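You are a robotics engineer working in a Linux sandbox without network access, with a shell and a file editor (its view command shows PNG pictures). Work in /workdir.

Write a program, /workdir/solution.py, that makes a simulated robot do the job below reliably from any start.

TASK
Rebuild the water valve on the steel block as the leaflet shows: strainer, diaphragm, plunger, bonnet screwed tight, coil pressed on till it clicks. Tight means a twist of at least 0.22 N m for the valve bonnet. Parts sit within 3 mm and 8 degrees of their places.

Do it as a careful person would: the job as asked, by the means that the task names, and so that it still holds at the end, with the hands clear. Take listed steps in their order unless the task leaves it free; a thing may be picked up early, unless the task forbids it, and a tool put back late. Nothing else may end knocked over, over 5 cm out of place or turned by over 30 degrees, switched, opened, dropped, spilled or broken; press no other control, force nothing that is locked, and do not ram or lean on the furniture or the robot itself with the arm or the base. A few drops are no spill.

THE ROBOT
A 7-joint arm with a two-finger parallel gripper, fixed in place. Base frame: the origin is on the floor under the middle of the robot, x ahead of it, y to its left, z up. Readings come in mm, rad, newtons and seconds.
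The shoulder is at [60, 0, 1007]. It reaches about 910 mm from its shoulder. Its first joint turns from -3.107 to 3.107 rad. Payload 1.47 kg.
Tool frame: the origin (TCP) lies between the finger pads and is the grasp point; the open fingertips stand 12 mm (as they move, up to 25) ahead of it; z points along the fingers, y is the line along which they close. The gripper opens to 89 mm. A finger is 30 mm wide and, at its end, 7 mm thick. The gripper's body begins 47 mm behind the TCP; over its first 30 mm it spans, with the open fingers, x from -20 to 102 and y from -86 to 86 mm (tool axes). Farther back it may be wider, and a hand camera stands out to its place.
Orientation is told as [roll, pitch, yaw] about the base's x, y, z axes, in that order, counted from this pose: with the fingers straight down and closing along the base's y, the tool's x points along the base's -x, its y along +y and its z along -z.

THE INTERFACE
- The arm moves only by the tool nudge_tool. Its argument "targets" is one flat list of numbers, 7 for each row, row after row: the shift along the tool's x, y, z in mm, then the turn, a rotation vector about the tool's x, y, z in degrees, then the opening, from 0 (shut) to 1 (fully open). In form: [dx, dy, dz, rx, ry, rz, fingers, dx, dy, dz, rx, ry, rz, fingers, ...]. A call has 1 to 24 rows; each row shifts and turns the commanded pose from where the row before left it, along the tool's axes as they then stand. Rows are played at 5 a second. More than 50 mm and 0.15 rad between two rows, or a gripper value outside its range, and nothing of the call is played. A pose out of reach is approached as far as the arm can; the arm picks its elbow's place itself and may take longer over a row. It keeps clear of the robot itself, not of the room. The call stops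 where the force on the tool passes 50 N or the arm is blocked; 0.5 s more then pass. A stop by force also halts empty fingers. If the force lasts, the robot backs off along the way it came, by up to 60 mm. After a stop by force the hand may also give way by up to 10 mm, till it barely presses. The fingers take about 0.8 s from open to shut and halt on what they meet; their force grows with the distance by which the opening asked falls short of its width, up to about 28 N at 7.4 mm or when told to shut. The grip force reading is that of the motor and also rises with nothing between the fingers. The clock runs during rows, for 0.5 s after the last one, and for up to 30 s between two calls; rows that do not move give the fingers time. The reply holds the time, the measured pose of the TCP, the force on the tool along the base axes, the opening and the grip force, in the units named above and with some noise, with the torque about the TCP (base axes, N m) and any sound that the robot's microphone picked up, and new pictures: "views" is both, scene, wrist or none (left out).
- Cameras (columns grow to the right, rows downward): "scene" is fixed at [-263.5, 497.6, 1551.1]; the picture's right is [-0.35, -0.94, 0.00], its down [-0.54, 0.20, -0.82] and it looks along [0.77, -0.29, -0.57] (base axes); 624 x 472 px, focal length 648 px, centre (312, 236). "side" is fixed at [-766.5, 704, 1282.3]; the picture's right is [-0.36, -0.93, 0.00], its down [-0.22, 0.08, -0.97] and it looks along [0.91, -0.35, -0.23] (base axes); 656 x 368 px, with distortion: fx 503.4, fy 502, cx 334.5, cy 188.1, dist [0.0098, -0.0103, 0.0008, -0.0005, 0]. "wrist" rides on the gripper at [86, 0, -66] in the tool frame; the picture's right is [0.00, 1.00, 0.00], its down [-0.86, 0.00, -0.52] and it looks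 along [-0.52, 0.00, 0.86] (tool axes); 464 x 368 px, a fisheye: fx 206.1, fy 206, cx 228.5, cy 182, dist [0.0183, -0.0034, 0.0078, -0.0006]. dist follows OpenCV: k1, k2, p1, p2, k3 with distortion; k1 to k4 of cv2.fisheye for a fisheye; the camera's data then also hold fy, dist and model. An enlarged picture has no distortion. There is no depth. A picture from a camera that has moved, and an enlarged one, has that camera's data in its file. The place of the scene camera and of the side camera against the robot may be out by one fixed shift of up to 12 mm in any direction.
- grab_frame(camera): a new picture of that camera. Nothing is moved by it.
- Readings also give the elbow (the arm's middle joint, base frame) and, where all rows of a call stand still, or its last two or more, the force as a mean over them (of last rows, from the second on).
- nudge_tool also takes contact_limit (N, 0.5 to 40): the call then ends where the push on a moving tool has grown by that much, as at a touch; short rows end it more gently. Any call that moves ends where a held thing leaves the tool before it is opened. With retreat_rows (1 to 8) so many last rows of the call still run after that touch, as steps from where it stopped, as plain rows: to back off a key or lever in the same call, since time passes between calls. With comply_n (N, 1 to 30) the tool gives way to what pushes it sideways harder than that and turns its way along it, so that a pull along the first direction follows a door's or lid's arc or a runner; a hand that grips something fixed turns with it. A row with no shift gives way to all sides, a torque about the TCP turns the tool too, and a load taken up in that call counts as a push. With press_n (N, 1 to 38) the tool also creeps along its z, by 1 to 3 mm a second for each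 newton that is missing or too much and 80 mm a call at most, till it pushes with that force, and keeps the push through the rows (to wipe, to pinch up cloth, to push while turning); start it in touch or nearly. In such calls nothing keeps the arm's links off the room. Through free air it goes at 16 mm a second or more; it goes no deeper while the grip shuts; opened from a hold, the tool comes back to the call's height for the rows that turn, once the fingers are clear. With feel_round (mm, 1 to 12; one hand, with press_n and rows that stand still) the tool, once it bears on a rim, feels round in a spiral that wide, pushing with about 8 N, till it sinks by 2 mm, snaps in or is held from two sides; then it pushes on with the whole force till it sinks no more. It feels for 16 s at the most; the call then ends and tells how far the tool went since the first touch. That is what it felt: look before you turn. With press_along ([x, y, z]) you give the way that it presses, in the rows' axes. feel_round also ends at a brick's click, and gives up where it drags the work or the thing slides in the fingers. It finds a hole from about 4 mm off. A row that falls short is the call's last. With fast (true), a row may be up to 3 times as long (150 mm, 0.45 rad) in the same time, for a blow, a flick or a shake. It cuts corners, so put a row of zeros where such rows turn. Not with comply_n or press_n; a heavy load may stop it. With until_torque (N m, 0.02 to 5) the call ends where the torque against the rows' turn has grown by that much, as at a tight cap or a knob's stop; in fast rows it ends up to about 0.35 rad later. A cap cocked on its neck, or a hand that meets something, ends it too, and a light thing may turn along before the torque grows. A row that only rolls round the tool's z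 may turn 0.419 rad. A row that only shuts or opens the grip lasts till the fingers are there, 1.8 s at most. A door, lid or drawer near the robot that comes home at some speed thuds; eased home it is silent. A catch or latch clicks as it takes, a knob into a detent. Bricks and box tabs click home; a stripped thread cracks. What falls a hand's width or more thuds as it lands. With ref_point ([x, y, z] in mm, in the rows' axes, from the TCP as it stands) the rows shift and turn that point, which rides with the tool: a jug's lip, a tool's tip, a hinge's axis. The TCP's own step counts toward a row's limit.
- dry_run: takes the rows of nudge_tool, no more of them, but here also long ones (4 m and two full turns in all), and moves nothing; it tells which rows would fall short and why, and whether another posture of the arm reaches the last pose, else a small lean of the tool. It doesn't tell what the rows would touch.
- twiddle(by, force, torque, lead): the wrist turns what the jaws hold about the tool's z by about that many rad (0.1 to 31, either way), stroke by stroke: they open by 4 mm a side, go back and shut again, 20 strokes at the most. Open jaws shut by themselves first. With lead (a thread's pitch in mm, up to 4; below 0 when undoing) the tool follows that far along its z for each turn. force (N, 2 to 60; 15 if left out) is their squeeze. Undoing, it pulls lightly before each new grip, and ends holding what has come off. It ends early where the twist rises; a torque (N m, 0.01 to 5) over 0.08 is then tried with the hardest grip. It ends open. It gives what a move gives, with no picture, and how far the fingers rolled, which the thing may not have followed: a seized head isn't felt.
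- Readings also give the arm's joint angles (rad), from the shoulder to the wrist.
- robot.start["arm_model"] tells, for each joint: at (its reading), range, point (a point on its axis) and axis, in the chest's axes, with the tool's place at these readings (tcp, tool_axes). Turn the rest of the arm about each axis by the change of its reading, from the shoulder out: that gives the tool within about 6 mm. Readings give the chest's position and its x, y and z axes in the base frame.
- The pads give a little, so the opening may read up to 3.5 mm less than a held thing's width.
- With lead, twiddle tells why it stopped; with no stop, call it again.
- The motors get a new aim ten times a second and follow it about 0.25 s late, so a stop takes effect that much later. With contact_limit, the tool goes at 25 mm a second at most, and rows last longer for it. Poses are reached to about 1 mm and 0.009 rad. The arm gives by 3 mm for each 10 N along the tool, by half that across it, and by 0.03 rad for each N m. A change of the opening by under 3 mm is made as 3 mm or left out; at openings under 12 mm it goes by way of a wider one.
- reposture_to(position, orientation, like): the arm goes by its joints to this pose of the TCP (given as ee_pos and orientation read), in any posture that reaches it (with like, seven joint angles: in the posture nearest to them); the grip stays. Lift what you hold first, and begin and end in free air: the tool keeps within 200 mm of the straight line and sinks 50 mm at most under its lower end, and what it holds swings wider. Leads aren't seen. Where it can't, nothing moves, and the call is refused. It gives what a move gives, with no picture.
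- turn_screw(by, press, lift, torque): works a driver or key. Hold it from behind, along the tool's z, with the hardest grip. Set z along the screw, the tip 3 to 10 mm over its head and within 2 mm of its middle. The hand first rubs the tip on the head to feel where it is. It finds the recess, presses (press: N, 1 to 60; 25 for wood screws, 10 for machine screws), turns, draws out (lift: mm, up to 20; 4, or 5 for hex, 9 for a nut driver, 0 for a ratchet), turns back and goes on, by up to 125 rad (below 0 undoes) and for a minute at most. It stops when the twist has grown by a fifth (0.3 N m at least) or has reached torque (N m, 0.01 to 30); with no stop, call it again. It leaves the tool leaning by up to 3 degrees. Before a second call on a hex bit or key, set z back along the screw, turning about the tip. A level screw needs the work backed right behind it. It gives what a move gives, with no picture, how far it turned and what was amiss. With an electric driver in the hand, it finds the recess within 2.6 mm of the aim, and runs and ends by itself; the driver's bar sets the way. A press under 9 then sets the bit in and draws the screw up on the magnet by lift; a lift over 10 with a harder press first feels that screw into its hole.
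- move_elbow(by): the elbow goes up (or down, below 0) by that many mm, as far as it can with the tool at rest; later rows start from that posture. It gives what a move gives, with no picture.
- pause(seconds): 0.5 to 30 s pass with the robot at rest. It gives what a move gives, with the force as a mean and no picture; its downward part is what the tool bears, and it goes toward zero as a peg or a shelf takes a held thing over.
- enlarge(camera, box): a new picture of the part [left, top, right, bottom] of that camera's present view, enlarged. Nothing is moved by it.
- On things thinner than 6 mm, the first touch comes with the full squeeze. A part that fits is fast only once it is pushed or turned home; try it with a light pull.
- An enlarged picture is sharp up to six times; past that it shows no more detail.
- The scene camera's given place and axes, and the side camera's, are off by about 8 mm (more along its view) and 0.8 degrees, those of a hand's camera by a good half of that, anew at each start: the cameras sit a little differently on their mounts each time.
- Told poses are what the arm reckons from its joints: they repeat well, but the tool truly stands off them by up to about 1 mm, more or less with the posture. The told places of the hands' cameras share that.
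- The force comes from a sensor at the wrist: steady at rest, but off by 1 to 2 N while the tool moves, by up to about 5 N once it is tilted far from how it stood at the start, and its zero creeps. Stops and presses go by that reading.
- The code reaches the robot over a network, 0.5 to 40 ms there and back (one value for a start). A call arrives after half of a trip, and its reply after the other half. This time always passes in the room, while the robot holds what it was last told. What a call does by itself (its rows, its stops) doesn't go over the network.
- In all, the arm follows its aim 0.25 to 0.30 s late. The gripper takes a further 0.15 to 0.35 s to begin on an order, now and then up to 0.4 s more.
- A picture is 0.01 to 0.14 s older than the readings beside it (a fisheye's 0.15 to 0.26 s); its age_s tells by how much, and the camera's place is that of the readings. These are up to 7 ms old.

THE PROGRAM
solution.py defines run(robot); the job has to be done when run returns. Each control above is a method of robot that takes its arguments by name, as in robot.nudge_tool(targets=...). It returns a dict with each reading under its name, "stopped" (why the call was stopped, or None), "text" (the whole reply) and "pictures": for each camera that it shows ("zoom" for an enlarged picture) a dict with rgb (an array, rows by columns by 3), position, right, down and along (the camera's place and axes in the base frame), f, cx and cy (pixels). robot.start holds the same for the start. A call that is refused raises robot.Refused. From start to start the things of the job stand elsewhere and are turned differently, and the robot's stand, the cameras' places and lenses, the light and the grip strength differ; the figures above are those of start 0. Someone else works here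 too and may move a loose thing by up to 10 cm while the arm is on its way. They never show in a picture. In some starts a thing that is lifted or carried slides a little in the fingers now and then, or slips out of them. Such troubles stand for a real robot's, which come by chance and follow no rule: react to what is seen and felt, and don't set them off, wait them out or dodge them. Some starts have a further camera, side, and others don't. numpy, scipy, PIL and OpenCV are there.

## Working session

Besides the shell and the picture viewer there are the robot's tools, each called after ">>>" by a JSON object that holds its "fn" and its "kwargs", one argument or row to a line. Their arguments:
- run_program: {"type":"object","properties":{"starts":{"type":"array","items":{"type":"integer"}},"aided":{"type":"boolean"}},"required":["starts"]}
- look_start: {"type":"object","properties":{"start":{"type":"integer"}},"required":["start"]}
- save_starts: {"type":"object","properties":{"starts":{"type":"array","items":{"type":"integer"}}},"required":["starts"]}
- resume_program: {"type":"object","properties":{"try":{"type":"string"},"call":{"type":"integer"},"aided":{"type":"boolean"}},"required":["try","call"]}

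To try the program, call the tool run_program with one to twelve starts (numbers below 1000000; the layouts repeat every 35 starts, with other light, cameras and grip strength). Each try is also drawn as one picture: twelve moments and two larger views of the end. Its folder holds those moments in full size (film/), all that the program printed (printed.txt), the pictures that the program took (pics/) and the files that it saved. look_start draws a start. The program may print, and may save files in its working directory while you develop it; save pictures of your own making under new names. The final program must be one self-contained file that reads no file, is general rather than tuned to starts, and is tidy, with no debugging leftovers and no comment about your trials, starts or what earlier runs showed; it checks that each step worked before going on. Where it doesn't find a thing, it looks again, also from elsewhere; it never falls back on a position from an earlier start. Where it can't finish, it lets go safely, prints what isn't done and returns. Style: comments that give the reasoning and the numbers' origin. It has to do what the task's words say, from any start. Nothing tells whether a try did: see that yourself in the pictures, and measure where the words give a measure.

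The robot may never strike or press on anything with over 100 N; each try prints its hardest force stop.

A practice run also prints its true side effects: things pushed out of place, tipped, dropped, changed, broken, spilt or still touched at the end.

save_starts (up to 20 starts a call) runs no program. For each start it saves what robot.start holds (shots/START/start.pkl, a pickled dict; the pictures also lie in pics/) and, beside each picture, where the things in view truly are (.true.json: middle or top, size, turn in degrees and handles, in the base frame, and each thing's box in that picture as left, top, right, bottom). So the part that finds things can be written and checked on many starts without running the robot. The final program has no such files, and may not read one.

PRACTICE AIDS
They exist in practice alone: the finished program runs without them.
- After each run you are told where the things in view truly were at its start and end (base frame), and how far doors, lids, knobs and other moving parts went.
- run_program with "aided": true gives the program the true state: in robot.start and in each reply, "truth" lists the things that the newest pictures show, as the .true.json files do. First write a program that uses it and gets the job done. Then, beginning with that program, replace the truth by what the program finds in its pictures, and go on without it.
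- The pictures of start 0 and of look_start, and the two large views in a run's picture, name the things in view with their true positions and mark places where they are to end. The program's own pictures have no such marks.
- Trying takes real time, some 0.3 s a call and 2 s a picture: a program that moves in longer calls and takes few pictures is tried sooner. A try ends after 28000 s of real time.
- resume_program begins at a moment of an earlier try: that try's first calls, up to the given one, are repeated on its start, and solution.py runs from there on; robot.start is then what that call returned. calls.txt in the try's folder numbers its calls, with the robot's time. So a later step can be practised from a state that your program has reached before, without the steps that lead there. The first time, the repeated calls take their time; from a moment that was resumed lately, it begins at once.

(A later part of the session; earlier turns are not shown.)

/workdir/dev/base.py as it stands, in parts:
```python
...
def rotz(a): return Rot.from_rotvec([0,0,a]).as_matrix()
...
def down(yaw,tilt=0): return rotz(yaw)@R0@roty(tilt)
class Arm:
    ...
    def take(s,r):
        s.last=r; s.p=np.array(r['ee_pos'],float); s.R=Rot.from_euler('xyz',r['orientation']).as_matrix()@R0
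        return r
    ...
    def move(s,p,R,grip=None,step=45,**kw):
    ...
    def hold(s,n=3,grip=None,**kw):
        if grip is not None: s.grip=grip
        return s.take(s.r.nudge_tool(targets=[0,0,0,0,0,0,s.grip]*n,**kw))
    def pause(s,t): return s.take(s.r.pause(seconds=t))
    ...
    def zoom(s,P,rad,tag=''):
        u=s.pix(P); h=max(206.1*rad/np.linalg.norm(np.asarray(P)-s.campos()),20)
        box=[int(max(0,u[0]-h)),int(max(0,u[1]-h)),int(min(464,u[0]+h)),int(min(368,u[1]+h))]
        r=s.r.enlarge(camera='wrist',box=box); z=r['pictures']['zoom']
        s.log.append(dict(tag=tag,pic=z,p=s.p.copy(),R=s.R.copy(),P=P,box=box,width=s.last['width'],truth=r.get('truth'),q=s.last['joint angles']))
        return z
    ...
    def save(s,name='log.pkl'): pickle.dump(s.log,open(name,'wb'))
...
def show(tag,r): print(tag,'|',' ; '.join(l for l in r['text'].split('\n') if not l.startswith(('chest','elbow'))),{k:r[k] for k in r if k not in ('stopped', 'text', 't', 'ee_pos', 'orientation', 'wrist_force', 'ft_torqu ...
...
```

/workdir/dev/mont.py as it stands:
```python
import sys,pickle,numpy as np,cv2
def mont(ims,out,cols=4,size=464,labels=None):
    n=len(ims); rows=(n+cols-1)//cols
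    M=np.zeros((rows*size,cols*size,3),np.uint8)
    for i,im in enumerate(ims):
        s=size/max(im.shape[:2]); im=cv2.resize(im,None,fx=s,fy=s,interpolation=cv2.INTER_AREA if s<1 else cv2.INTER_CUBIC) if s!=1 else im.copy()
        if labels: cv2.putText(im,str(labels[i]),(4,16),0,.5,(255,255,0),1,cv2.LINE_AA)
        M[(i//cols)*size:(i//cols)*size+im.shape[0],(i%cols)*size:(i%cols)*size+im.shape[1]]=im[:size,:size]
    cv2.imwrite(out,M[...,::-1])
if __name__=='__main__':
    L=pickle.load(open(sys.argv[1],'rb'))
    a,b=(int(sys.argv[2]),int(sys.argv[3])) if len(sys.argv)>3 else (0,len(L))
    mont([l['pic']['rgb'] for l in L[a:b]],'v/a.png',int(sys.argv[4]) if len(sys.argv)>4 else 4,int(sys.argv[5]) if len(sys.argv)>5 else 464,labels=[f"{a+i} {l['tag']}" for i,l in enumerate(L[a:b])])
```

>>> {"fn": "resume_program", "kwargs": {
  "try": "007_start19",
  "call": 137,
  "aided": true
}}

```text
start 19: the program ran to its end; ended at 302 s after 127 calls; force stops 0; side effects: none; picture: runs/010_start19/film.png
truly, at the start (base frame, mm): water valve body middle [680.0, 122.0, 778.0], turned 155.0 degrees; inlet strainer middle [505.0, 192.0, 771.0], turned -177.0 degrees; valve diaphragm middle [444.0, 188.0, 768.0], turned -177.0 degrees; valve plunger middle [400.0, 194.0, 772.0], turned 117.0 degrees; valve bonnet middle [492.0, 129.0, 786.0], turned -177.0 degrees; solenoid coil middle [407.0, 123.0, 772.0], turned -177.0 degrees; valve parts board middle [445.0, 154.0, 757.0], turned -177.0 degrees
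truly, at the end (base frame, mm): water valve body middle [680.0, 122.0, 778.0], turned 155.0 degrees; inlet strainer middle [718.0, 104.0, 805.0], turned 155.0 degrees; valve bonnet middle [661.0, 130.0, 822.0], turned 78.0 degrees; solenoid coil middle [407.0, 123.0, 772.0], turned -177.0 degrees; valve parts board middle [445.0, 154.0, 757.0], turned -177.0 degrees; water valve leaflet middle [657.0, -123.0, 883.0], turned 173.0 degrees; lower dishwasher rack middle [835.0, -100.0, 541.0], turned -90.0 degrees
 140.2 0.841 [-0.9, -0.2, 0.3] [0.04, 0.03, -0.01] 45.0 16.5 None [] 128.0 155.0
t [662.0, 130.5, 822.6] 137.0 0.892 [1.6, 0.4, 0.0] [0.04, 0.04, 0.04] 45.0 17.1 None [] 124.0 155.0
t [662.0, 130.5, 822.6] 134.2 0.937 [0.0, -0.1, 0.3] [0.0, 0.02, 0.04] 45.0 16.6 None [] 122.0 155.0
t [662.0, 130.5, 822.5] 131.0 0.988 [0.0, 0.0, 0.3] [0.01, 0.04, -0.03] 45.0 18.3 None [] 118.0 155.0
t [662.0, 130.5, 822.5] 128.0 1.035 [1.4, 0.0, 0.1] [0.03, 0.03, -0.01] 45.0 16.6 None [] 115.0 155.0
t [662.0, 130.5, 822.5] 125.4 1.077 [-0.4, -0.3, 0.0] [0.04, 0.03, 0.03] 45.0 17.0 None [] 112.0 155.0
t [662.0, 130.5, 822.4] 122.0 1.133 [-0.7, 0.0, 0.9] [0.04, 0.03, 0.03] 45.0 16.8 None [] 109.0 155.0
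t [662.0, 130.5, 822.4] 119.0 1.18 [-1.0, -0.1, 1.0] [0.04, 0.04, 0.04] 45.0 16.9 None [] 106.0 155.0
t [662.0, 130.5, 822.4] 116.4 1.22 [-1.4, -0.5, 1.5] [0.05, 0.04, 0.04] 45.0 16.7 None [] 102.0 155.0
t [661.9, 130.6, 822.4] 113.4 1.269 [2.0, 0.2, 0.0] [0.13, 0.16, 0.06] 45.0 16.6 None [] 99.0 155.0
t [662.0, 130.6, 822.3] 110.1 1.323 [-1.7, 0.5, 1.2] [0.05, 0.0, -0.01] 44.3 16.7 None [] 96.0 155.0
t [661.9, 130.7, 822.5] 108.0 1.356 [0.6, -0.1, -0.1] [0.44, 0.35, 0.29] 45.0 16.3 None [] 94.0 155.0
t [661.9, 130.6, 822.7] 104.9 1.405 [0.1, -1.0, 0.0] [0.41, 0.05, 0.05] 45.3 18.1 None [] 94.0 155.0
t [661.9, 130.6, 822.5] 101.2 1.464 [1.7, 0.0, 0.1] [0.03, 0.02, 0.04] 45.3 18.0 None [] 91.0 155.0
t [661.9, 130.6, 822.4] 98.1 1.513 [-1.7, 0.4, 1.3] [0.05, 0.01, 0.05] 45.3 17.9 None [] 87.0 155.0
t [661.9, 130.6, 822.3] 95.2 1.56 [1.9, -0.1, -0.1] [0.04, 0.01, 0.02] 45.3 17.8 None [] 84.0 155.0
t [661.9, 130.7, 822.6] 92.8 1.597 [0.4, -0.5, -0.2] [0.41, 0.19, 0.01] 45.3 17.8 None [] 83.0 155.0
t [661.8, 130.7, 822.3] 89.3 1.655 [-0.1, -0.3, -0.1] [0.23, 0.04, -0.01] 45.6 19.0 None [] 81.0 155.0
t [661.8, 130.8, 822.7] 86.5 1.698 [-0.5, -0.1, 0.0] [0.26, 0.02, 0.04] 45.6 16.8 None [] 80.0 155.0
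t [661.8, 130.9, 822.3] 83.1 1.754 [-0.6, 0.5, 0.2] [0.05, 0.07, -0.01] 45.6 16.9 None [] 78.0 155.0
t [661.7, 130.6, 822.6] 80.4 1.801 [-0.9, -0.4, 0.0] [0.2, 0.18, 0.16] 45.9 17.0 None [] 78.0 155.0
t [661.6, 130.2, 822.8] 77.6 1.845 [-0.8, -0.9, 0.0] [0.26, 0.17, 0.09] 45.9 18.2 None [] 78.0 155.0
t [661.6, 131.3, 823.3] 74.1 1.902 [2.5, 1.7, 0.0] [0.14, 0.06, 0.0] 45.9 17.2 None [] 78.0 155.0
t [661.3, 130.1, 823.3] 71.1 1.95 [0.1, 1.2, 0.0] [0.01, -0.07, -0.01] 45.6 16.3 None [] 78.0 155.0
o [661.4, 130.6, 822.8] 71.0 1.951 [0.0, 0.0, 0.0] [0.0, 0.0, 0.0] 62.0 0.1 None [] 78.0 155.0
```

```bash
cd /workdir; cat dev/base.py > solution.py; cat >> solution.py <<'E'
def run(robot):
  a=Arm(robot); a.grip=.7
  try:
    def roll(deg,n,dz=0,**kw):
        return a.take(robot.nudge_tool(targets=[0,0,dz/n,0,0,deg/n,a.grip]*n,**kw))
    def brief(t,r):
        T={t['name'].split()[-1]:(t.get('yaw'),t['centre']) for t in robot.grab_frame(camera='wrist')['truth']}
        print(t,r['t'],r['ee_pos'],round(np.degrees(r['orientation'][2]),1),r['joint angles'][6],r['wrist_force'],r['ft_torque'][2],r['width'],r['stopped'],r.get('fingers rolled'),r.get('strokes'),[l for l in r['text'].split('\n') if 'sound' in l or 'hear' in l],T.get('bonnet'),T.get('body'))
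    brief('b',roll(-150,7))
    for t in (.15,.22,.3,.4,.5,.6,.8,1.,1.3,1.8):
        brief(t,a.take(robot.twiddle(by=6.28 if t<.2 else 1.5,lead=2.2,torque=t)))
  finally: a.save()
E
```

```text
(no output)
```

>>> {"fn": "resume_program", "kwargs": {
  "try": "007_start19",
  "call": 137,
  "aided": true
}}

```text
start 19: the program ran to its end; ended at 378 s after 22 calls; force stops 0; side effects: none; picture: runs/011_start19/film.png
truly, at the start (base frame, mm): water valve body middle [680.0, 122.0, 778.0], turned 155.0 degrees; inlet strainer middle [505.0, 192.0, 771.0], turned -177.0 degrees; valve diaphragm middle [444.0, 188.0, 768.0], turned -177.0 degrees; valve plunger middle [400.0, 194.0, 772.0], turned 117.0 degrees; valve bonnet middle [492.0, 129.0, 786.0], turned -177.0 degrees; solenoid coil middle [407.0, 123.0, 772.0], turned -177.0 degrees; valve parts board middle [445.0, 154.0, 757.0], turned -177.0 degrees
truly, at the end (base frame, mm): water valve body middle [677.0, 121.0, 778.0], turned 153.0 degrees; inlet strainer middle [714.0, 103.0, 805.0], turned 153.0 degrees; valve bonnet middle [659.0, 131.0, 822.0], turned 69.0 degrees; solenoid coil middle [407.0, 123.0, 772.0], turned -177.0 degrees; valve parts board middle [445.0, 154.0, 757.0], turned -177.0 degrees; water valve leaflet middle [657.0, -123.0, 883.0], turned 173.0 degrees; lower dishwasher rack middle [835.0, -100.0, 541.0], turned -90.0 degrees
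b 202.3 [661.4, 131.3, 824.5] -135.6 -0.508 [0.0, 0.0, -0.4] 0.0 62.0 None None None [] (-12.0, [662.0, 130.0, 823.0]) (155.0, [680.0, 122.0, 778.0])
0.15 221.1 [662.3, 131.1, 823.4] 51.9 2.255 [0.0, 0.0, 0.1] 0.0 67.9 the twist at the wrist rose to the torque asked for 3.264 3 [] (126.0, [662.0, 130.0, 822.0]) (155.0, [680.0, 122.0, 778.0])
0.22 234.8 [662.8, 130.9, 822.8] 24.1 2.698 [0.1, 0.0, 0.1] 0.0 66.7 the twist at the wrist rose to the torque asked for 0.279 2 [] (100.0, [662.0, 130.0, 822.0]) (155.0, [680.0, 122.0, 778.0])
0.3 255.4 [662.3, 132.0, 822.0] 55.5 2.201 [0.2, -0.2, 0.1] 0.0 67.3 the twist at the wrist rose to the torque asked for 0.349 2 [] (72.0, [661.0, 130.0, 822.0]) (155.0, [680.0, 122.0, 778.0])
0.4 268.0 [662.1, 132.2, 822.1] 56.1 2.192 [0.1, -0.1, -0.2] 0.0 66.7 the twist at the wrist rose to the torque asked for 0.0 2 [] (72.0, [661.0, 130.0, 822.0]) (155.0, [679.0, 122.0, 778.0])
0.5 281.7 [662.3, 132.6, 821.6] 54.3 2.222 [0.2, 0.0, 0.0] 0.01 66.3 the twist at the wrist rose to the torque asked for 0.017 2 [] (73.0, [661.0, 130.0, 822.0]) (155.0, [679.0, 122.0, 778.0])
0.6 298.3 [662.7, 133.5, 821.7] 52.3 2.26 [0.0, 0.1, 0.0] 0.0 67.3 the twist at the wrist rose to the torque asked for 0.942 2 [] (71.0, [661.0, 130.0, 822.0]) (154.0, [679.0, 122.0, 778.0])
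0.8 314.6 [660.1, 131.0, 821.7] 27.1 2.662 [0.0, 0.0, -0.1] 0.01 66.7 None 1.501 2 [] (71.0, [660.0, 130.0, 822.0]) (154.0, [678.0, 122.0, 778.0])
1.0 338.8 [659.7, 130.7, 821.5] 61.2 2.117 [0.0, 0.0, 0.1] 0.01 66.3 None 1.501 2 [] (71.0, [660.0, 130.0, 822.0]) (154.0, [678.0, 122.0, 778.0])
1.3 354.8 [660.4, 131.5, 821.9] 35.9 2.52 [0.0, -0.1, 0.1] 0.0 67.3 None 1.501 2 [] (70.0, [660.0, 130.0, 822.0]) (154.0, [678.0, 122.0, 778.0])
1.8 377.5 [658.8, 131.1, 822.6] 70.3 1.976 [0.2, -0.1, 0.1] 0.0 67.9 None 1.501 2 [] (69.0, [659.0, 131.0, 822.0]) (153.0, [677.0, 121.0, 778.0])
```

```bash
cd /workdir; sed -n 137,150p runs/011_start19/calls.txt; cat dev/base.py > solution.py; cat >> solution.py <<'E'
def run(robot):
  a=Arm(robot); a.grip=.7
  try:
    def roll(deg,n,dz=0,**kw):
        return a.take(robot.nudge_tool(targets=[0,0,dz/n,0,0,deg/n,a.grip]*n,**kw))
    def brief(t,r):
        T={t['name'].split()[-1]:(t.get('yaw'),t['centre']) for t in robot.grab_frame(camera='wrist')['truth']}
        print(t,round(np.degrees(r['orientation'][2]),1),r['wrist_force'],r['ft_torque'],r['width'],r['stopped'] or '',T.get('bonnet')[0])
    brief('b',roll(-100,6)); brief('g',a.hold(1,0))
    for k in range(20): brief('r',roll(-1.5,1))
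    for k in range(26): brief('f',roll(1.5,1))
  finally: a.save()
E
```

```text
137 200.3 s grab_frame
138 202.3 s nudge_tool
139 202.3 s grab_frame
140 221.1 s twiddle
141 221.2 s grab_frame
142 234.8 s twiddle
143 234.8 s grab_frame
144 255.4 s twiddle
145 255.4 s grab_frame
146 268.0 s twiddle
147 268.1 s grab_frame
148 281.7 s twiddle
149 281.7 s grab_frame
150 298.3 s twiddle
```

>>> {"fn": "resume_program", "kwargs": {
  "try": "011_start19",
  "call": 145,
  "aided": true
}}

```text
start 19: the program ran to its end; ended at 297 s after 96 calls; force stops 0; side effects: wv bonnet is still touched; picture: runs/012_start19/film.png
truly, at the start (base frame, mm): water valve body middle [680.0, 122.0, 778.0], turned 155.0 degrees; inlet strainer middle [505.0, 192.0, 771.0], turned -177.0 degrees; valve diaphragm middle [444.0, 188.0, 768.0], turned -177.0 degrees; valve plunger middle [400.0, 194.0, 772.0], turned 117.0 degrees; valve bonnet middle [492.0, 129.0, 786.0], turned -177.0 degrees; solenoid coil middle [407.0, 123.0, 772.0], turned -177.0 degrees; valve parts board middle [445.0, 154.0, 757.0], turned -177.0 degrees
truly, at the end (base frame, mm): water valve body middle [679.0, 122.0, 778.0], turned 155.0 degrees; inlet strainer middle [718.0, 104.0, 805.0], turned 155.0 degrees; valve bonnet middle [661.0, 131.0, 821.0], turned 72.0 degrees; solenoid coil middle [407.0, 123.0, 772.0], turned -177.0 degrees; valve parts board middle [445.0, 154.0, 757.0], turned -177.0 degrees; water valve leaflet middle [657.0, -123.0, 883.0], turned 173.0 degrees; lower dishwasher rack middle [835.0, -100.0, 541.0], turned -90.0 degrees
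9 [-1.2, -3.3, 1.0] [-0.29, 0.15, -0.04] 45.6  76.0
r 161.2 [0.1, -2.7, 0.1] [-0.17, 0.01, -0.04] 45.6  77.0
r 162.6 [2.4, -2.2, 0.0] [-0.01, 0.01, -0.04] 45.6  79.0
r 164.3 [-0.9, -3.5, 0.3] [-0.01, 0.01, -0.03] 45.6  80.0
r 165.9 [-1.1, -3.4, 0.4] [0.0, -0.01, 0.0] 45.6  82.0
r 167.5 [-0.7, -3.4, 0.3] [0.04, 0.04, 0.04] 45.6  84.0
r 168.7 [1.5, -2.5, -0.1] [-0.05, 0.08, -0.18] 45.6  85.0
r 170.2 [2.1, -1.9, 0.1] [-0.04, 0.04, -0.18] 45.6  86.0
r 171.4 [0.5, -2.6, 0.3] [0.06, 0.02, -0.29] 45.6  87.0
r 173.2 [-1.4, -4.0, 0.7] [0.17, -0.02, -0.07] 45.6  89.0
r 174.9 [-1.7, -3.9, 3.2] [-0.12, 0.01, -0.05] 45.6  90.0
r 176.3 [-1.0, -3.9, 0.4] [0.04, -0.01, -0.14] 45.6  92.0
r 178.0 [-0.4, -3.6, 0.4] [-0.12, 0.1, -0.02] 45.6  93.0
r 179.3 [-0.4, -3.3, 0.2] [-0.14, -0.01, -0.04] 45.6  95.0
r -179.2 [-0.6, -3.2, 0.6] [-0.15, 0.12, -0.03] 45.6  96.0
r -177.7 [-0.5, -3.5, -0.1] [0.17, 0.02, -0.09] 45.6  98.0
r -176.2 [-0.9, -3.4, 0.4] [0.0, 0.03, 0.02] 45.6  99.0
r -174.9 [-0.2, -2.2, 0.3] [0.04, -0.03, -0.07] 45.6  100.0
f -175.4 [-0.9, -2.0, 3.7] [-0.02, 0.07, 0.23] 45.6  100.0
f -177.1 [0.8, -2.1, 2.6] [-0.03, 0.01, 0.18] 45.6  99.0
f -178.7 [-0.8, -2.9, 3.3] [-0.05, 0.04, 0.17] 45.6  99.0
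f 179.7 [2.0, -2.1, 0.2] [-0.07, -0.03, 0.15] 45.3  98.0
f 178.2 [-0.2, -3.2, 0.5] [0.02, 0.03, 0.05] 45.3  97.0
f 176.6 [0.6, -3.1, 0.1] [-0.25, -0.03, 0.09] 45.3  96.0
f 175.2 [-0.4, -3.2, 0.8] [0.01, 0.0, 0.04] 45.3  94.0
f 173.9 [-0.5, -3.2, 0.5] [0.02, 0.0, 0.04] 45.3  93.0
f 172.1 [-0.4, -3.1, 0.5] [0.0, 0.0, 0.04] 45.3  91.0
f 170.6 [-0.4, -3.2, 0.7] [0.06, 0.02, 0.03] 45.3  90.0
f 169.3 [-0.5, -3.1, 0.6] [0.02, 0.0, 0.05] 45.3  88.0
f 167.8 [-0.4, -3.2, 0.8] [-0.01, 0.0, 0.05] 45.3  87.0
f 166.3 [-0.5, -3.1, 0.5] [-0.03, 0.0, 0.04] 45.3  85.0
f 164.5 [-0.6, -3.1, 0.6] [-0.02, -0.04, 0.03] 45.3  84.0
f 163.1 [-0.5, -3.4, 1.1] [-0.06, 0.08, 0.05] 45.3  82.0
f 161.5 [0.3, -2.9, 0.6] [-0.18, 0.13, 0.04] 45.3  81.0
f 160.1 [-0.4, -3.3, 0.7] [-0.04, 0.0, 0.04] 45.3  80.0
f 158.5 [-0.2, -3.4, 0.9] [0.02, 0.01, 0.05] 45.3  79.0
f 157.2 [-1.2, -3.1, 1.2] [-0.16, 0.06, 0.04] 45.0  79.0
f 155.7 [-0.3, -2.7, 0.7] [-0.07, 0.08, 0.04] 45.0  79.0
f 154.1 [-1.3, -2.2, 1.0] [-0.08, 0.05, 0.04] 45.0  78.0
f 153.1 [-0.3, -3.1, 1.3] [-0.32, 0.13, 0.28] 44.3  77.0
f 151.3 [-0.9, -3.3, 0.0] [-0.13, -0.05, 0.09] 44.3  76.0
f 150.4 [0.2, -3.0, 0.0] [0.09, 0.06, 0.48] 44.3  75.0
f 148.3 [-0.2, -2.2, 0.0] [-0.25, 0.06, 0.05] 44.3  74.0
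f 146.8 [-2.8, -2.6, 1.1] [-0.29, 0.35, -0.08] 44.3  72.0
```

```bash
cd /workdir; R=$(ls -d runs/* | tail -1); head -24 $R/printed.txt
```

```text
b 155.8 [0.1, 0.2, -0.1] [-0.05, 0.03, 0.0] 62.0  72.0
g 155.5 [-1.3, -2.6, 0.7] [-0.11, 0.15, -0.03] 45.6  72.0
r 156.9 [-1.2, -2.8, -0.1] [0.03, -0.07, 0.01] 45.6  73.0
r 158.1 [0.1, -2.5, 0.0] [-0.16, -0.01, -0.29] 45.6  74.0
r 159.9 [-1.2, -3.3, 1.0] [-0.29, 0.15, -0.04] 45.6  76.0
r 161.2 [0.1, -2.7, 0.1] [-0.17, 0.01, -0.04] 45.6  77.0
r 162.6 [2.4, -2.2, 0.0] [-0.01, 0.01, -0.04] 45.6  79.0
r 164.3 [-0.9, -3.5, 0.3] [-0.01, 0.01, -0.03] 45.6  80.0
r 165.9 [-1.1, -3.4, 0.4] [0.0, -0.01, 0.0] 45.6  82.0
r 167.5 [-0.7, -3.4, 0.3] [0.04, 0.04, 0.04] 45.6  84.0
r 168.7 [1.5, -2.5, -0.1] [-0.05, 0.08, -0.18] 45.6  85.0
r 170.2 [2.1, -1.9, 0.1] [-0.04, 0.04, -0.18] 45.6  86.0
r 171.4 [0.5, -2.6, 0.3] [0.06, 0.02, -0.29] 45.6  87.0
r 173.2 [-1.4, -4.0, 0.7] [0.17, -0.02, -0.07] 45.6  89.0
r 174.9 [-1.7, -3.9, 3.2] [-0.12, 0.01, -0.05] 45.6  90.0
r 176.3 [-1.0, -3.9, 0.4] [0.04, -0.01, -0.14] 45.6  92.0
r 178.0 [-0.4, -3.6, 0.4] [-0.12, 0.1, -0.02] 45.6  93.0
r 179.3 [-0.4, -3.3, 0.2] [-0.14, -0.01, -0.04] 45.6  95.0
r -179.2 [-0.6, -3.2, 0.6] [-0.15, 0.12, -0.03] 45.6  96.0
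r -177.7 [-0.5, -3.5, -0.1] [0.17, 0.02, -0.09] 45.6  98.0
r -176.2 [-0.9, -3.4, 0.4] [0.0, 0.03, 0.02] 45.6  99.0
r -174.9 [-0.2, -2.2, 0.3] [0.04, -0.03, -0.07] 45.6  100.0
f -175.4 [-0.9, -2.0, 3.7] [-0.02, 0.07, 0.23] 45.6  100.0
f -177.1 [0.8, -2.1, 2.6] [-0.03, 0.01, 0.18] 45.6  99.0
```

```bash
cd /workdir; cat dev/base.py > solution.py; cat >> solution.py <<'E'
def run(robot):
  a=Arm(robot); a.grip=.7
  try:
    def roll(deg,n,dz=0,**kw):
        return a.take(robot.nudge_tool(targets=[0,0,dz/n,0,0,deg/n,a.grip]*n,**kw))
    def brief(t,r):
        T={t['name'].split()[-1]:(t.get('yaw'),t['centre']) for t in robot.grab_frame(camera='wrist')['truth']}
        print(t,round(np.degrees(r['orientation'][2]),1),r['wrist_force'],r['ft_torque'],r['width'],(r['stopped'] or '')[:18],T.get('bonnet')[0],T.get('body')[0]); return T['bonnet'][0]
    brief('b',roll(-60,6)); b=brief('g',a.hold(1,0))
    for th,n in ((.15,18),(.25,18),(.35,18),(.45,18),(.25,9),(.45,9)):
        b=brief('back',roll(-(135-b),5,-.3))
        b=brief(f'{th} {n}',roll(72,n,.3,until_torque=th))
        b=brief(f'   again',roll(24,n//3,0,until_torque=th))
  finally: a.save()
E
```

```text
(no output)
```

>>> {"fn": "resume_program", "kwargs": {
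  "try": "011_start19",
  "call": 145,
  "aided": true
}}

```text
start 19: the program ran to its end; ended at 289 s after 40 calls; force stops 0; side effects: wv bonnet is still touched; picture: runs/013_start19/film.png
truly, at the start (base frame, mm): water valve body middle [680.0, 122.0, 778.0], turned 155.0 degrees; inlet strainer middle [505.0, 192.0, 771.0], turned -177.0 degrees; valve diaphragm middle [444.0, 188.0, 768.0], turned -177.0 degrees; valve plunger middle [400.0, 194.0, 772.0], turned 117.0 degrees; valve bonnet middle [492.0, 129.0, 786.0], turned -177.0 degrees; solenoid coil middle [407.0, 123.0, 772.0], turned -177.0 degrees; valve parts board middle [445.0, 154.0, 757.0], turned -177.0 degrees
truly, at the end (base frame, mm): water valve body middle [679.0, 121.0, 778.0], turned 155.0 degrees; inlet strainer middle [718.0, 104.0, 805.0], turned 155.0 degrees; valve bonnet middle [661.0, 130.0, 821.0], turned 79.0 degrees; solenoid coil middle [407.0, 123.0, 772.0], turned -177.0 degrees; valve parts board middle [445.0, 154.0, 757.0], turned -177.0 degrees; water valve leaflet middle [657.0, -123.0, 883.0], turned 173.0 degrees; lower dishwasher rack middle [835.0, -100.0, 541.0], turned -90.0 degrees
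b 115.8 [0.2, 0.0, 0.1] [-0.01, 0.03, 0.0] 62.0  72.0 155.0
g 115.7 [-3.3, 0.3, 1.3] [-0.14, 0.51, 0.19] 44.3  72.0 155.0
back 178.6 [-5.6, -1.4, 1.4] [-0.14, 0.12, -0.03] 44.3  135.0 155.0
0.15 18 120.5 [-3.6, 0.2, 0.4] [0.11, -0.21, -0.06] 44.3 stopped in row 16: 76.0 155.0
   again 115.2 [-0.6, -0.9, 0.6] [0.06, -0.05, -0.05] 45.0 stopped in row 3:  72.0 155.0
back 178.0 [-2.3, -2.4, 0.5] [-0.24, 0.09, -0.37] 44.3  73.0 155.0
0.25 18 177.7 [-1.4, -2.3, 1.6] [0.2, -0.08, -0.27] 44.3 stopped in row 2:  74.0 155.0
   again 174.9 [-0.5, -1.1, 1.2] [-0.05, -0.04, 0.04] 45.0 stopped in row 3:  72.0 155.0
back -122.1 [-0.1, 0.3, -0.1] [-0.06, -0.02, -0.23] 45.9  87.0 155.0
0.35 18 -154.2 [-2.1, -0.6, 4.2] [0.08, 0.08, -0.06] 44.3 stopped in row 10: 72.0 155.0
   again -154.8 [0.9, 0.7, 0.0] [-0.03, 0.05, 0.05] 45.0 stopped in row 2:  72.0 155.0
back -91.6 [-0.1, -0.6, 0.0] [-0.01, -0.25, 0.01] 44.3  73.0 155.0
0.45 18 -94.3 [0.4, 1.4, 0.6] [-0.05, -0.15, 0.27] 44.3 stopped in row 3:  72.0 155.0
   again -94.5 [0.9, 0.3, -0.1] [0.02, 0.08, 0.05] 45.0 stopped in row 2:  72.0 155.0
back -31.5 [-3.6, -1.7, 0.9] [-0.04, 0.0, -0.03] 45.0  132.0 155.0
0.25 9 -47.8 [-2.6, -1.4, 1.0] [0.07, -0.04, -0.03] 44.3 stopped in row 4:  118.0 155.0
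   again -71.3 [-2.1, -1.0, 1.7] [0.04, -0.06, -0.03] 44.3 stopped in row 3:  94.0 155.0
back -30.2 [-0.9, -1.8, -0.2] [0.16, -0.12, -0.04] 45.6  128.0 155.0
0.45 9 -75.9 [1.8, -0.1, 0.2] [0.0, 0.05, -0.03] 45.0 stopped in row 8:  91.0 155.0
   again -91.0 [-1.2, -1.3, 4.5] [-0.09, 0.01, 0.0] 45.3 stopped in row 3:  79.0 155.0
```

```bash
cd /workdir; cat dev/base.py > solution.py; cat >> solution.py <<'E'
def run(robot):
  a=Arm(robot); a.grip=.7
  try:
    def roll(deg,n,dz=0,**kw):
        return a.take(robot.nudge_tool(targets=[0,0,dz/n,0,0,deg/n,a.grip]*n,**kw))
    def sync(): a.pause(.5); a.cp=a.p.copy(); a.cR=a.R.copy()
    def go(p,yaw,grip=None,fine=0):
        R=down(np.radians(yaw)); p=np.array(p,float); a.move(p,R,grip)
        for i in range(fine):
            a.pause(.5); e=p-a.p; w=Rot.from_matrix(R@a.R.T).as_rotvec()
            print('   err',e.round(2),np.degrees(w).round(2))
            if i<fine-1: a.move(a.cp+e*.7,a.cR)
    def dz(d,step=45,**kw): return a.move(a.cp+[0,0,d],a.cR,step=step,**kw)
    def inhand(tag): a.pause(.5); a.zoom(a.p+a.R@[0,0,22],42,tag)
    Rb=rotz(np.radians(155.08)); O=np.array([679.6,121.87,750]); CH=O+Rb@[20,0,0]
    dz(70); roll(-190,9); sync(); a.zoom(CH+[0,0,70],50,'bonnet done'); a.zoom(CH+[0,0,60],30,'bonnet done')
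    go([406.67,125.87,890],-87,.6); go([406.67,125.87,758+8+24.5],-87,fine=4)
    show('grip',a.hold(1,0)); dz(110); inhand('coil')
    go([*CH[:2],900],-115); go([*CH[:2],854+8+24.5],-115,fine=4); inhand('coil over')
    show('ins',dz(-42,step=2,contact_limit=4)); show('p',a.pause(.5)); inhand('coil in')
    for f in (5,8,12,16,20,25):
        show(f'press {f}',a.hold(4,press_n=f))
    inhand('pressed')
    show('pull',dz(3,step=1,contact_limit=4)); show('pull',dz(6,step=1,contact_limit=4)); show('pull',dz(3,step=1,contact_limit=4));inhand('pulled')
    show('open',a.hold(1,.6)); dz(50); a.pause(.5); a.zoom(CH+[0,0,80],40,'done')
  finally: a.save()
E
```

```text
(no output)
```

>>> {"fn": "resume_program", "kwargs": {
  "try": "011_start19",
  "call": 145,
  "aided": true
}}

```text
start 19: the program ran to its end; ended at 308 s after 50 calls; force stops 0; side effects: none; picture: runs/014_start19/film.png
truly, at the start (base frame, mm): water valve body middle [680.0, 122.0, 778.0], turned 155.0 degrees; inlet strainer middle [505.0, 192.0, 771.0], turned -177.0 degrees; valve diaphragm middle [444.0, 188.0, 768.0], turned -177.0 degrees; valve plunger middle [400.0, 194.0, 772.0], turned 117.0 degrees; valve bonnet middle [492.0, 129.0, 786.0], turned -177.0 degrees; solenoid coil middle [407.0, 123.0, 772.0], turned -177.0 degrees; valve parts board middle [445.0, 154.0, 757.0], turned -177.0 degrees
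truly, at the end (base frame, mm): water valve body middle [680.0, 122.0, 778.0], turned 155.0 degrees; inlet strainer middle [718.0, 104.0, 805.0], turned 155.0 degrees; valve bonnet middle [662.0, 130.0, 821.0], turned 72.0 degrees; solenoid coil middle [660.0, 127.0, 830.0], turned 156.0 degrees; water valve leaflet middle [657.0, -123.0, 883.0], turned 173.0 degrees; valve parts board middle [445.0, 154.0, 757.0], turned -177.0 degrees
 joints allow a turn about the tool's z of: [4.363, -2.618] ; stopped in row 2: the force on the tool changed by as much as was asked; the commanded pose now lies on the row's line, as far along as the tool got {"joints allow a turn about the tool's z of": [4.363, -2.618], 'stopped in row 2': "the force on the tool changed by as much as was asked; the commanded pose now lies on the row's line, as far along as the tool got"}
STOP stopped in row 3: the force on the tool changed by as much as was asked; the commanded pose now lies on the row's line, as far along as the tool got
pull | t: 302.0 ; ee_pos: [662.0, 131.8, 838.5] ; orientation: [0.002, 0.005, -2.002] ; wrist_force: [2.9, 2.2, 0.1] ; ft_torque: [-0.03, 0.01, -0.01] ; width: 31.9 ; finger_force: 28.0 ; joint angles: [0.087, 0.627, 0.161, 1.552, -0.11, 0.969, -0.859] ; joints allow a turn about the tool's z of: [4.363, -2.618] ; stopped in row 3: the force on the tool changed by as much as was asked; the commanded pose now lies on the row's line, as far along as the tool got {"joints allow a turn about the tool's z of": [4.363, -2.618], 'stopped in row 3': "the force on the tool changed by as much as was asked; the commanded pose now lies on the row's line, as far along as the tool got"}
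STOP stopped in row 3: the force on the tool changed by as much as was asked; the commanded pose now lies on the row's line, as far along as the tool got
pull | t: 303.2 ; ee_pos: [662.0, 131.8, 838.5] ; orientation: [0.002, 0.005, -2.002] ; wrist_force: [2.9, 2.1, -0.1] ; ft_torque: [0.01, -0.02, -0.01] ; width: 31.9 ; finger_force: 28.1 ; joint angles: [0.087, 0.627, 0.162, 1.552, -0.11, 0.969, -0.859] ; joints allow a turn about the tool's z of: [4.363, -2.618] ; stopped in row 3: the force on the tool changed by as much as was asked; the commanded pose now lies on the row's line, as far along as the tool got {"joints allow a turn about the tool's z of": [4.363, -2.618], 'stopped in row 3': "the force on the tool changed by as much as was asked; the commanded pose now lies on the row's line, as far along as the tool got"}
open | t: 305.8 ; ee_pos: [662.0, 131.8, 838.5] ; orientation: [0.0, 0.005, -2.0] ; wrist_force: [0.1, 0.0, 0.0] ; mean force: [0.2, 0.39, 0.24] ; ft_torque: [-0.01, 0.02, 0.0] ; width: 53.6 ; finger_force: 0.1 ; joint angles: [0.087, 0.628, 0.162, 1.55, -0.11, 0.97, -0.86] ; joints allow a turn about the tool's z of: [4.363, -2.618] {"joints allow a turn about the tool's z of": [4.363, -2.618]}
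```

```bash
cd /workdir; R=$(ls -d runs/* | tail -1); cat $R/printed.txt | cut -c1-330; python3 dev/mont.py $R/log.pkl 0 25 4 464
```

```text
   err [ 0.37  0.57 -0.1 ] [-0.1  -0.23 -0.03]
   err [-0.63 -0.13  0.1 ] [-0.1  -0.23 -0.03]
   err [ 0.17  0.77 -0.1 ] [-0.1  -0.23 -0.03]
   err [ 0.07 -0.53  0.1 ] [-0.1  -0.23 -0.03]
grip | t: 271.4 ; ee_pos: [406.6, 126.4, 790.4] ; orientation: [-0.004, 0.002, -1.518] ; wrist_force: [0.0, 0.0, 0.1] ; mean force: [0.02, -0.01, 0.05] ; ft_torque: [-0.01, 0.01, 0.01] ; width: 31.9 ; finger_force: 27.8 ; joint angles: [0.079, 0.023, 0.269, 2.609, -0.005, 0.513, -1.271] ; joints allow a turn about the tool's z o
   err [-0.04 -0.1   0.6 ] [ 0.01 -0.26 -0.29]
   err [-0.04 -0.1   0.6 ] [ 0.01 -0.26 -0.29]
   err [-0.24  0.2  -0.4 ] [ 0.01 -0.26 -0.29]
   err [-0.24  0.2  -0.4 ] [ 0.01 -0.26 -0.29]
STOP stopped in row 21: the force on the tool changed by as much as was asked; the commanded pose now lies on the row's line, as far along as the tool got
ins | t: 288.5 ; ee_pos: [661.7, 130.6, 850.3] ; orientation: [-0.004, -0.002, -2.002] ; wrist_force: [0.1, 0.1, 0.3] ; ft_torque: [0.0, 0.02, 0.0] ; width: 31.9 ; finger_force: 27.7 ; joint angles: [0.089, 0.614, 0.161, 1.532, -0.108, 1.005, -0.862] ; joints allow a turn about the tool's z of: [4.363, -2.443] ; stopped in row 2
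p | t: 289.5 ; ee_pos: [661.4, 130.5, 850.3] ; orientation: [-0.002, 0.0, -2.002] ; wrist_force: [1.2, 1.5, -0.3] ; mean force: [0.83, 0.84, -0.08] ; ft_torque: [0.01, -0.01, 0.0] ; width: 31.9 ; finger_force: 27.4 ; joint angles: [0.087, 0.611, 0.161, 1.538, -0.108, 1.002, -0.862] {}
press 5 | t: 291.9 ; ee_pos: [661.9, 130.4, 850.2] ; orientation: [-0.002, 0.0, -2.002] ; wrist_force: [-0.9, 0.7, 4.6] ; mean force: [-0.6, 0.85, 3.7] ; ft_torque: [0.0, 0.05, 0.0] ; width: 31.9 ; finger_force: 27.8 ; joint angles: [0.087, 0.614, 0.161, 1.536, -0.108, 1.004, -0.862] ; joints allow a turn about the tool's z of: 
press 8 | t: 293.3 ; ee_pos: [661.8, 130.5, 850.2] ; orientation: [0.0, 0.002, -2.002] ; wrist_force: [-1.4, 1.0, 7.2] ; mean force: [-1.28, 1.02, 6.52] ; ft_torque: [0.01, 0.08, 0.01] ; width: 31.9 ; finger_force: 28.0 ; joint angles: [0.087, 0.613, 0.161, 1.538, -0.108, 1.0, -0.862] ; joints allow a turn about the tool's z of:
press 12 | t: 294.7 ; ee_pos: [662.0, 130.6, 850.1] ; orientation: [0.0, 0.002, -2.002] ; wrist_force: [-3.6, 0.6, 11.4] ; mean force: [-3.19, 0.65, 10.5] ; ft_torque: [-0.01, 0.13, 0.0] ; width: 31.9 ; finger_force: 27.8 ; joint angles: [0.087, 0.614, 0.161, 1.536, -0.108, 1.0, -0.862] ; joints allow a turn about the tool's z o
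press 16 | t: 296.1 ; ee_pos: [662.2, 130.8, 849.9] ; orientation: [0.002, 0.002, -2.002] ; wrist_force: [-6.5, -0.1, 16.1] ; mean force: [-5.71, 0.06, 14.71] ; ft_torque: [-0.03, 0.19, 0.01] ; width: 31.9 ; finger_force: 27.9 ; joint angles: [0.087, 0.614, 0.161, 1.536, -0.108, 0.998, -0.862] ; joints allow a turn about the too
press 20 | t: 297.5 ; ee_pos: [662.4, 131.2, 847.7] ; orientation: [0.003, 0.004, -2.002] ; wrist_force: [-5.2, 0.6, 16.7] ; mean force: [-6.09, 0.11, 16.49] ; ft_torque: [-0.03, 0.2, 0.0] ; width: 31.9 ; finger_force: 28.0 ; joint angles: [0.087, 0.616, 0.161, 1.539, -0.11, 0.99, -0.86] ; joints allow a turn about the tool's z 
press 25 | t: 298.8 ; ee_pos: [662.1, 131.8, 838.6] ; orientation: [0.002, 0.004, -2.0] ; wrist_force: [-6.2, 1.2, 16.4] ; mean force: [-5.99, 0.69, 16.67] ; ft_torque: [0.0, 0.18, 0.0] ; width: 31.9 ; finger_force: 28.4 ; joint angles: [0.089, 0.63, 0.161, 1.546, -0.112, 0.972, -0.86] ; joints allow a turn about the tool's z of
STOP stopped in row 2: the force on the tool changed by as much as was asked; the commanded pose now lies on the row's line, as far along as the tool got
pull | t: 300.9 ; ee_pos: [662.0, 131.8, 838.6] ; orientation: [0.002, 0.006, -2.0] ; wrist_force: [2.7, 2.0, 0.4] ; ft_torque: [0.01, 0.02, 0.0] ; width: 31.9 ; finger_force: 27.7 ; joint angles: [0.087, 0.627, 0.161, 1.552, -0.112, 0.967, -0.86] ; joints allow a turn about the tool's z of: [4.363, -2.618] ; stopped in row 2: t
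STOP stopped in row 3: the force on the tool changed by as much as was asked; the commanded pose now lies on the row's line, as far along as the tool got
pull | t: 302.0 ; ee_pos: [662.0, 131.8, 838.5] ; orientation: [0.002, 0.005, -2.002] ; wrist_force: [2.9, 2.2, 0.1] ; ft_torque: [-0.03, 0.01, -0.01] ; width: 31.9 ; finger_force: 28.0 ; joint angles: [0.087, 0.627, 0.161, 1.552, -0.11, 0.969, -0.859] ; joints allow a turn about the tool's z of: [4.363, -2.618] ; stopped in row
STOP stopped in row 3: the force on the tool changed by as much as was asked; the commanded pose now lies on the row's line, as far along as the tool got
pull | t: 303.2 ; ee_pos: [662.0, 131.8, 838.5] ; orientation: [0.002, 0.005, -2.002] ; wrist_force: [2.9, 2.1, -0.1] ; ft_torque: [0.01, -0.02, -0.01] ; width: 31.9 ; finger_force: 28.1 ; joint angles: [0.087, 0.627, 0.162, 1.552, -0.11, 0.969, -0.859] ; joints allow a turn about the tool's z of: [4.363, -2.618] ; stopped in ro
open | t: 305.8 ; ee_pos: [662.0, 131.8, 838.5] ; orientation: [0.0, 0.005, -2.0] ; wrist_force: [0.1, 0.0, 0.0] ; mean force: [0.2, 0.39, 0.24] ; ft_torque: [-0.01, 0.02, 0.0] ; width: 53.6 ; finger_force: 0.1 ; joint angles: [0.087, 0.628, 0.162, 1.55, -0.11, 0.97, -0.86] ; joints allow a turn about the tool's z of: [4.363, -2
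```

View /workdir/v/a.png

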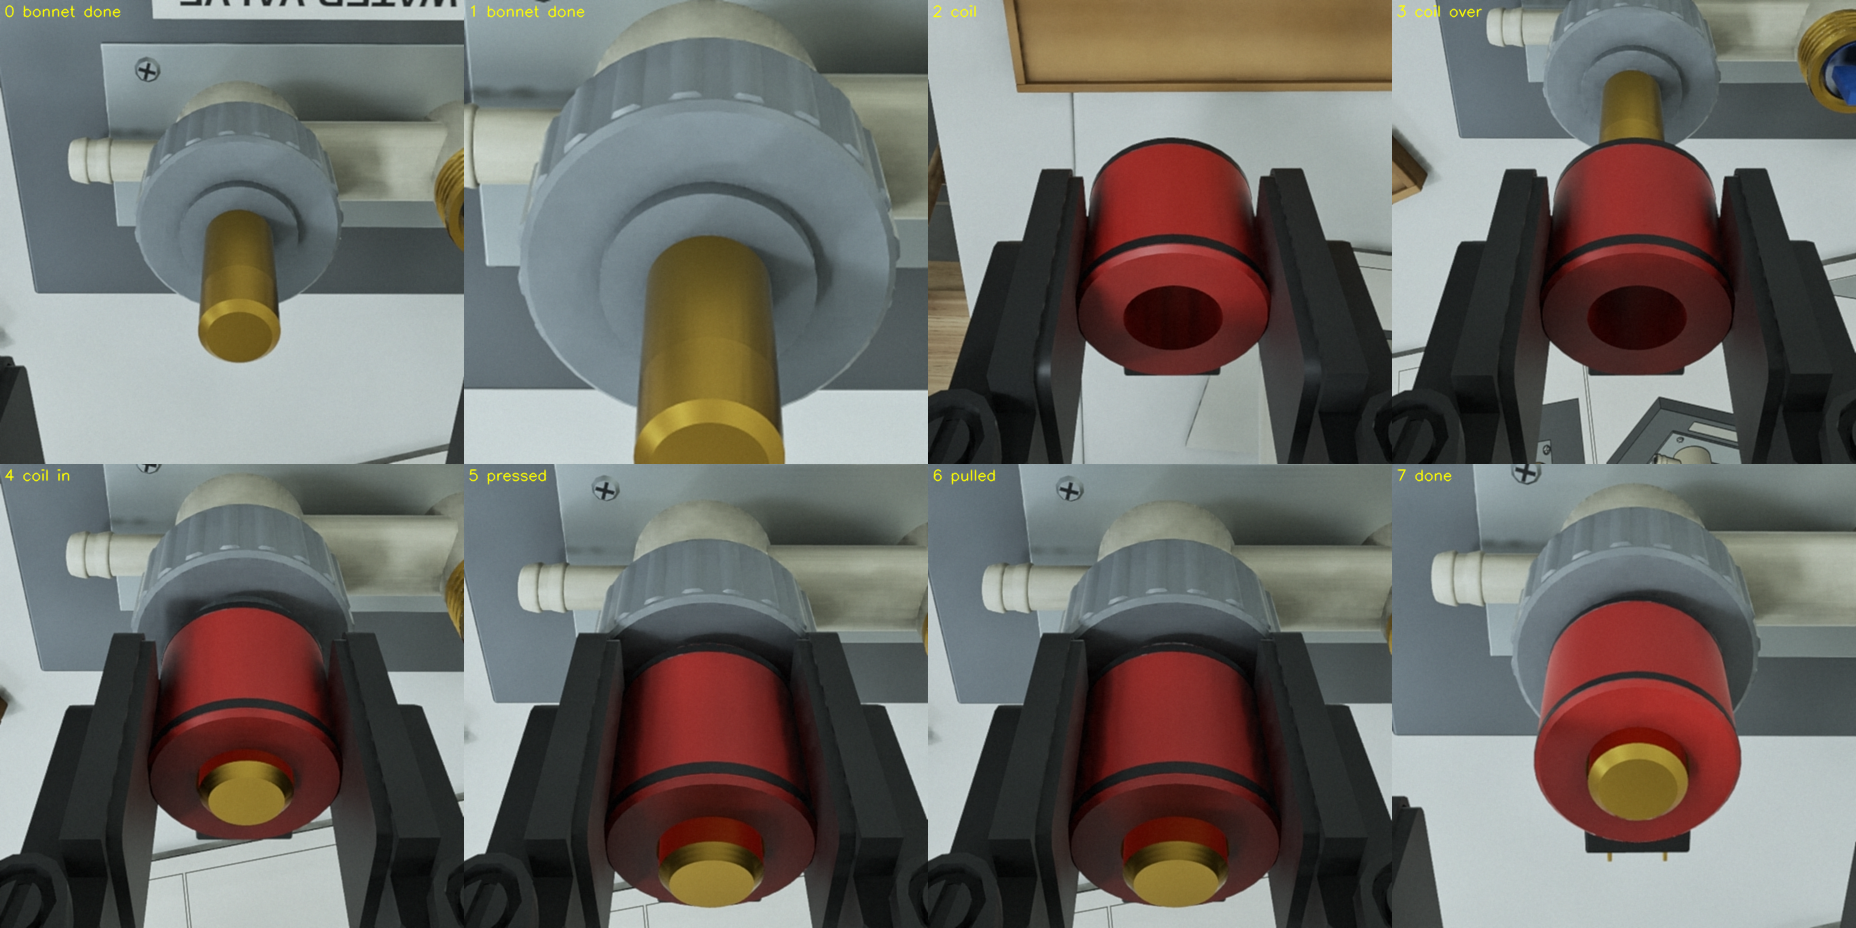

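```bash
cd /workdir; R=$(ls -d runs/* | tail -1); grep -o -i "^[a-z]* [0-9]*\|[^;]*\(sound\|click\|heard\|micro\)[^;]*" $R/printed.txt | head -30; grep -i -c "click" runs/006_start19/printed.txt; grep "^ins" $R/printed.txt;  grep "^press 25" $R/printed.txt
```

```text
 
 
 
 
grip 
 
 
 
 
STOP 
ins 
p 
press 5
press 8
press 12
press 16
press 20
press 25
 heard: snap {"joints allow a turn about the tool's z of": [4.363, -2.618], 'heard': 'snap'}
STOP 
pull 
STOP 
pull 
STOP 
pull 
open 
0
ins | t: 288.5 ; ee_pos: [661.7, 130.6, 850.3] ; orientation: [-0.004, -0.002, -2.002] ; wrist_force: [0.1, 0.1, 0.3] ; ft_torque: [0.0, 0.02, 0.0] ; width: 31.9 ; finger_force: 27.7 ; joint angles: [0.089, 0.614, 0.161, 1.532, -0.108, 1.005, -0.862] ; joints allow a turn about the tool's z of: [4.363, -2.443] ; stopped in row 21: the force on the tool changed by as much as was asked; the commanded pose now lies on the row's line, as far along as the tool got {"joints allow a turn about the tool's z of": [4.363, -2.443], 'stopped in row 21': "the force on the tool changed by as much as was asked; the commanded pose now lies on the row's line, as far along as the tool got"}
press 25 | t: 298.8 ; ee_pos: [662.1, 131.8, 838.6] ; orientation: [0.002, 0.004, -2.0] ; wrist_force: [-6.2, 1.2, 16.4] ; mean force: [-5.99, 0.69, 16.67] ; ft_torque: [0.0, 0.18, 0.0] ; width: 31.9 ; finger_force: 28.4 ; joint angles: [0.089, 0.63, 0.161, 1.546, -0.112, 0.972, -0.86] ; joints allow a turn about the tool's z of: [4.363, -2.618] ; heard: snap {"joints allow a turn about the tool's z of": [4.363, -2.618], 'heard': 'snap'}
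```

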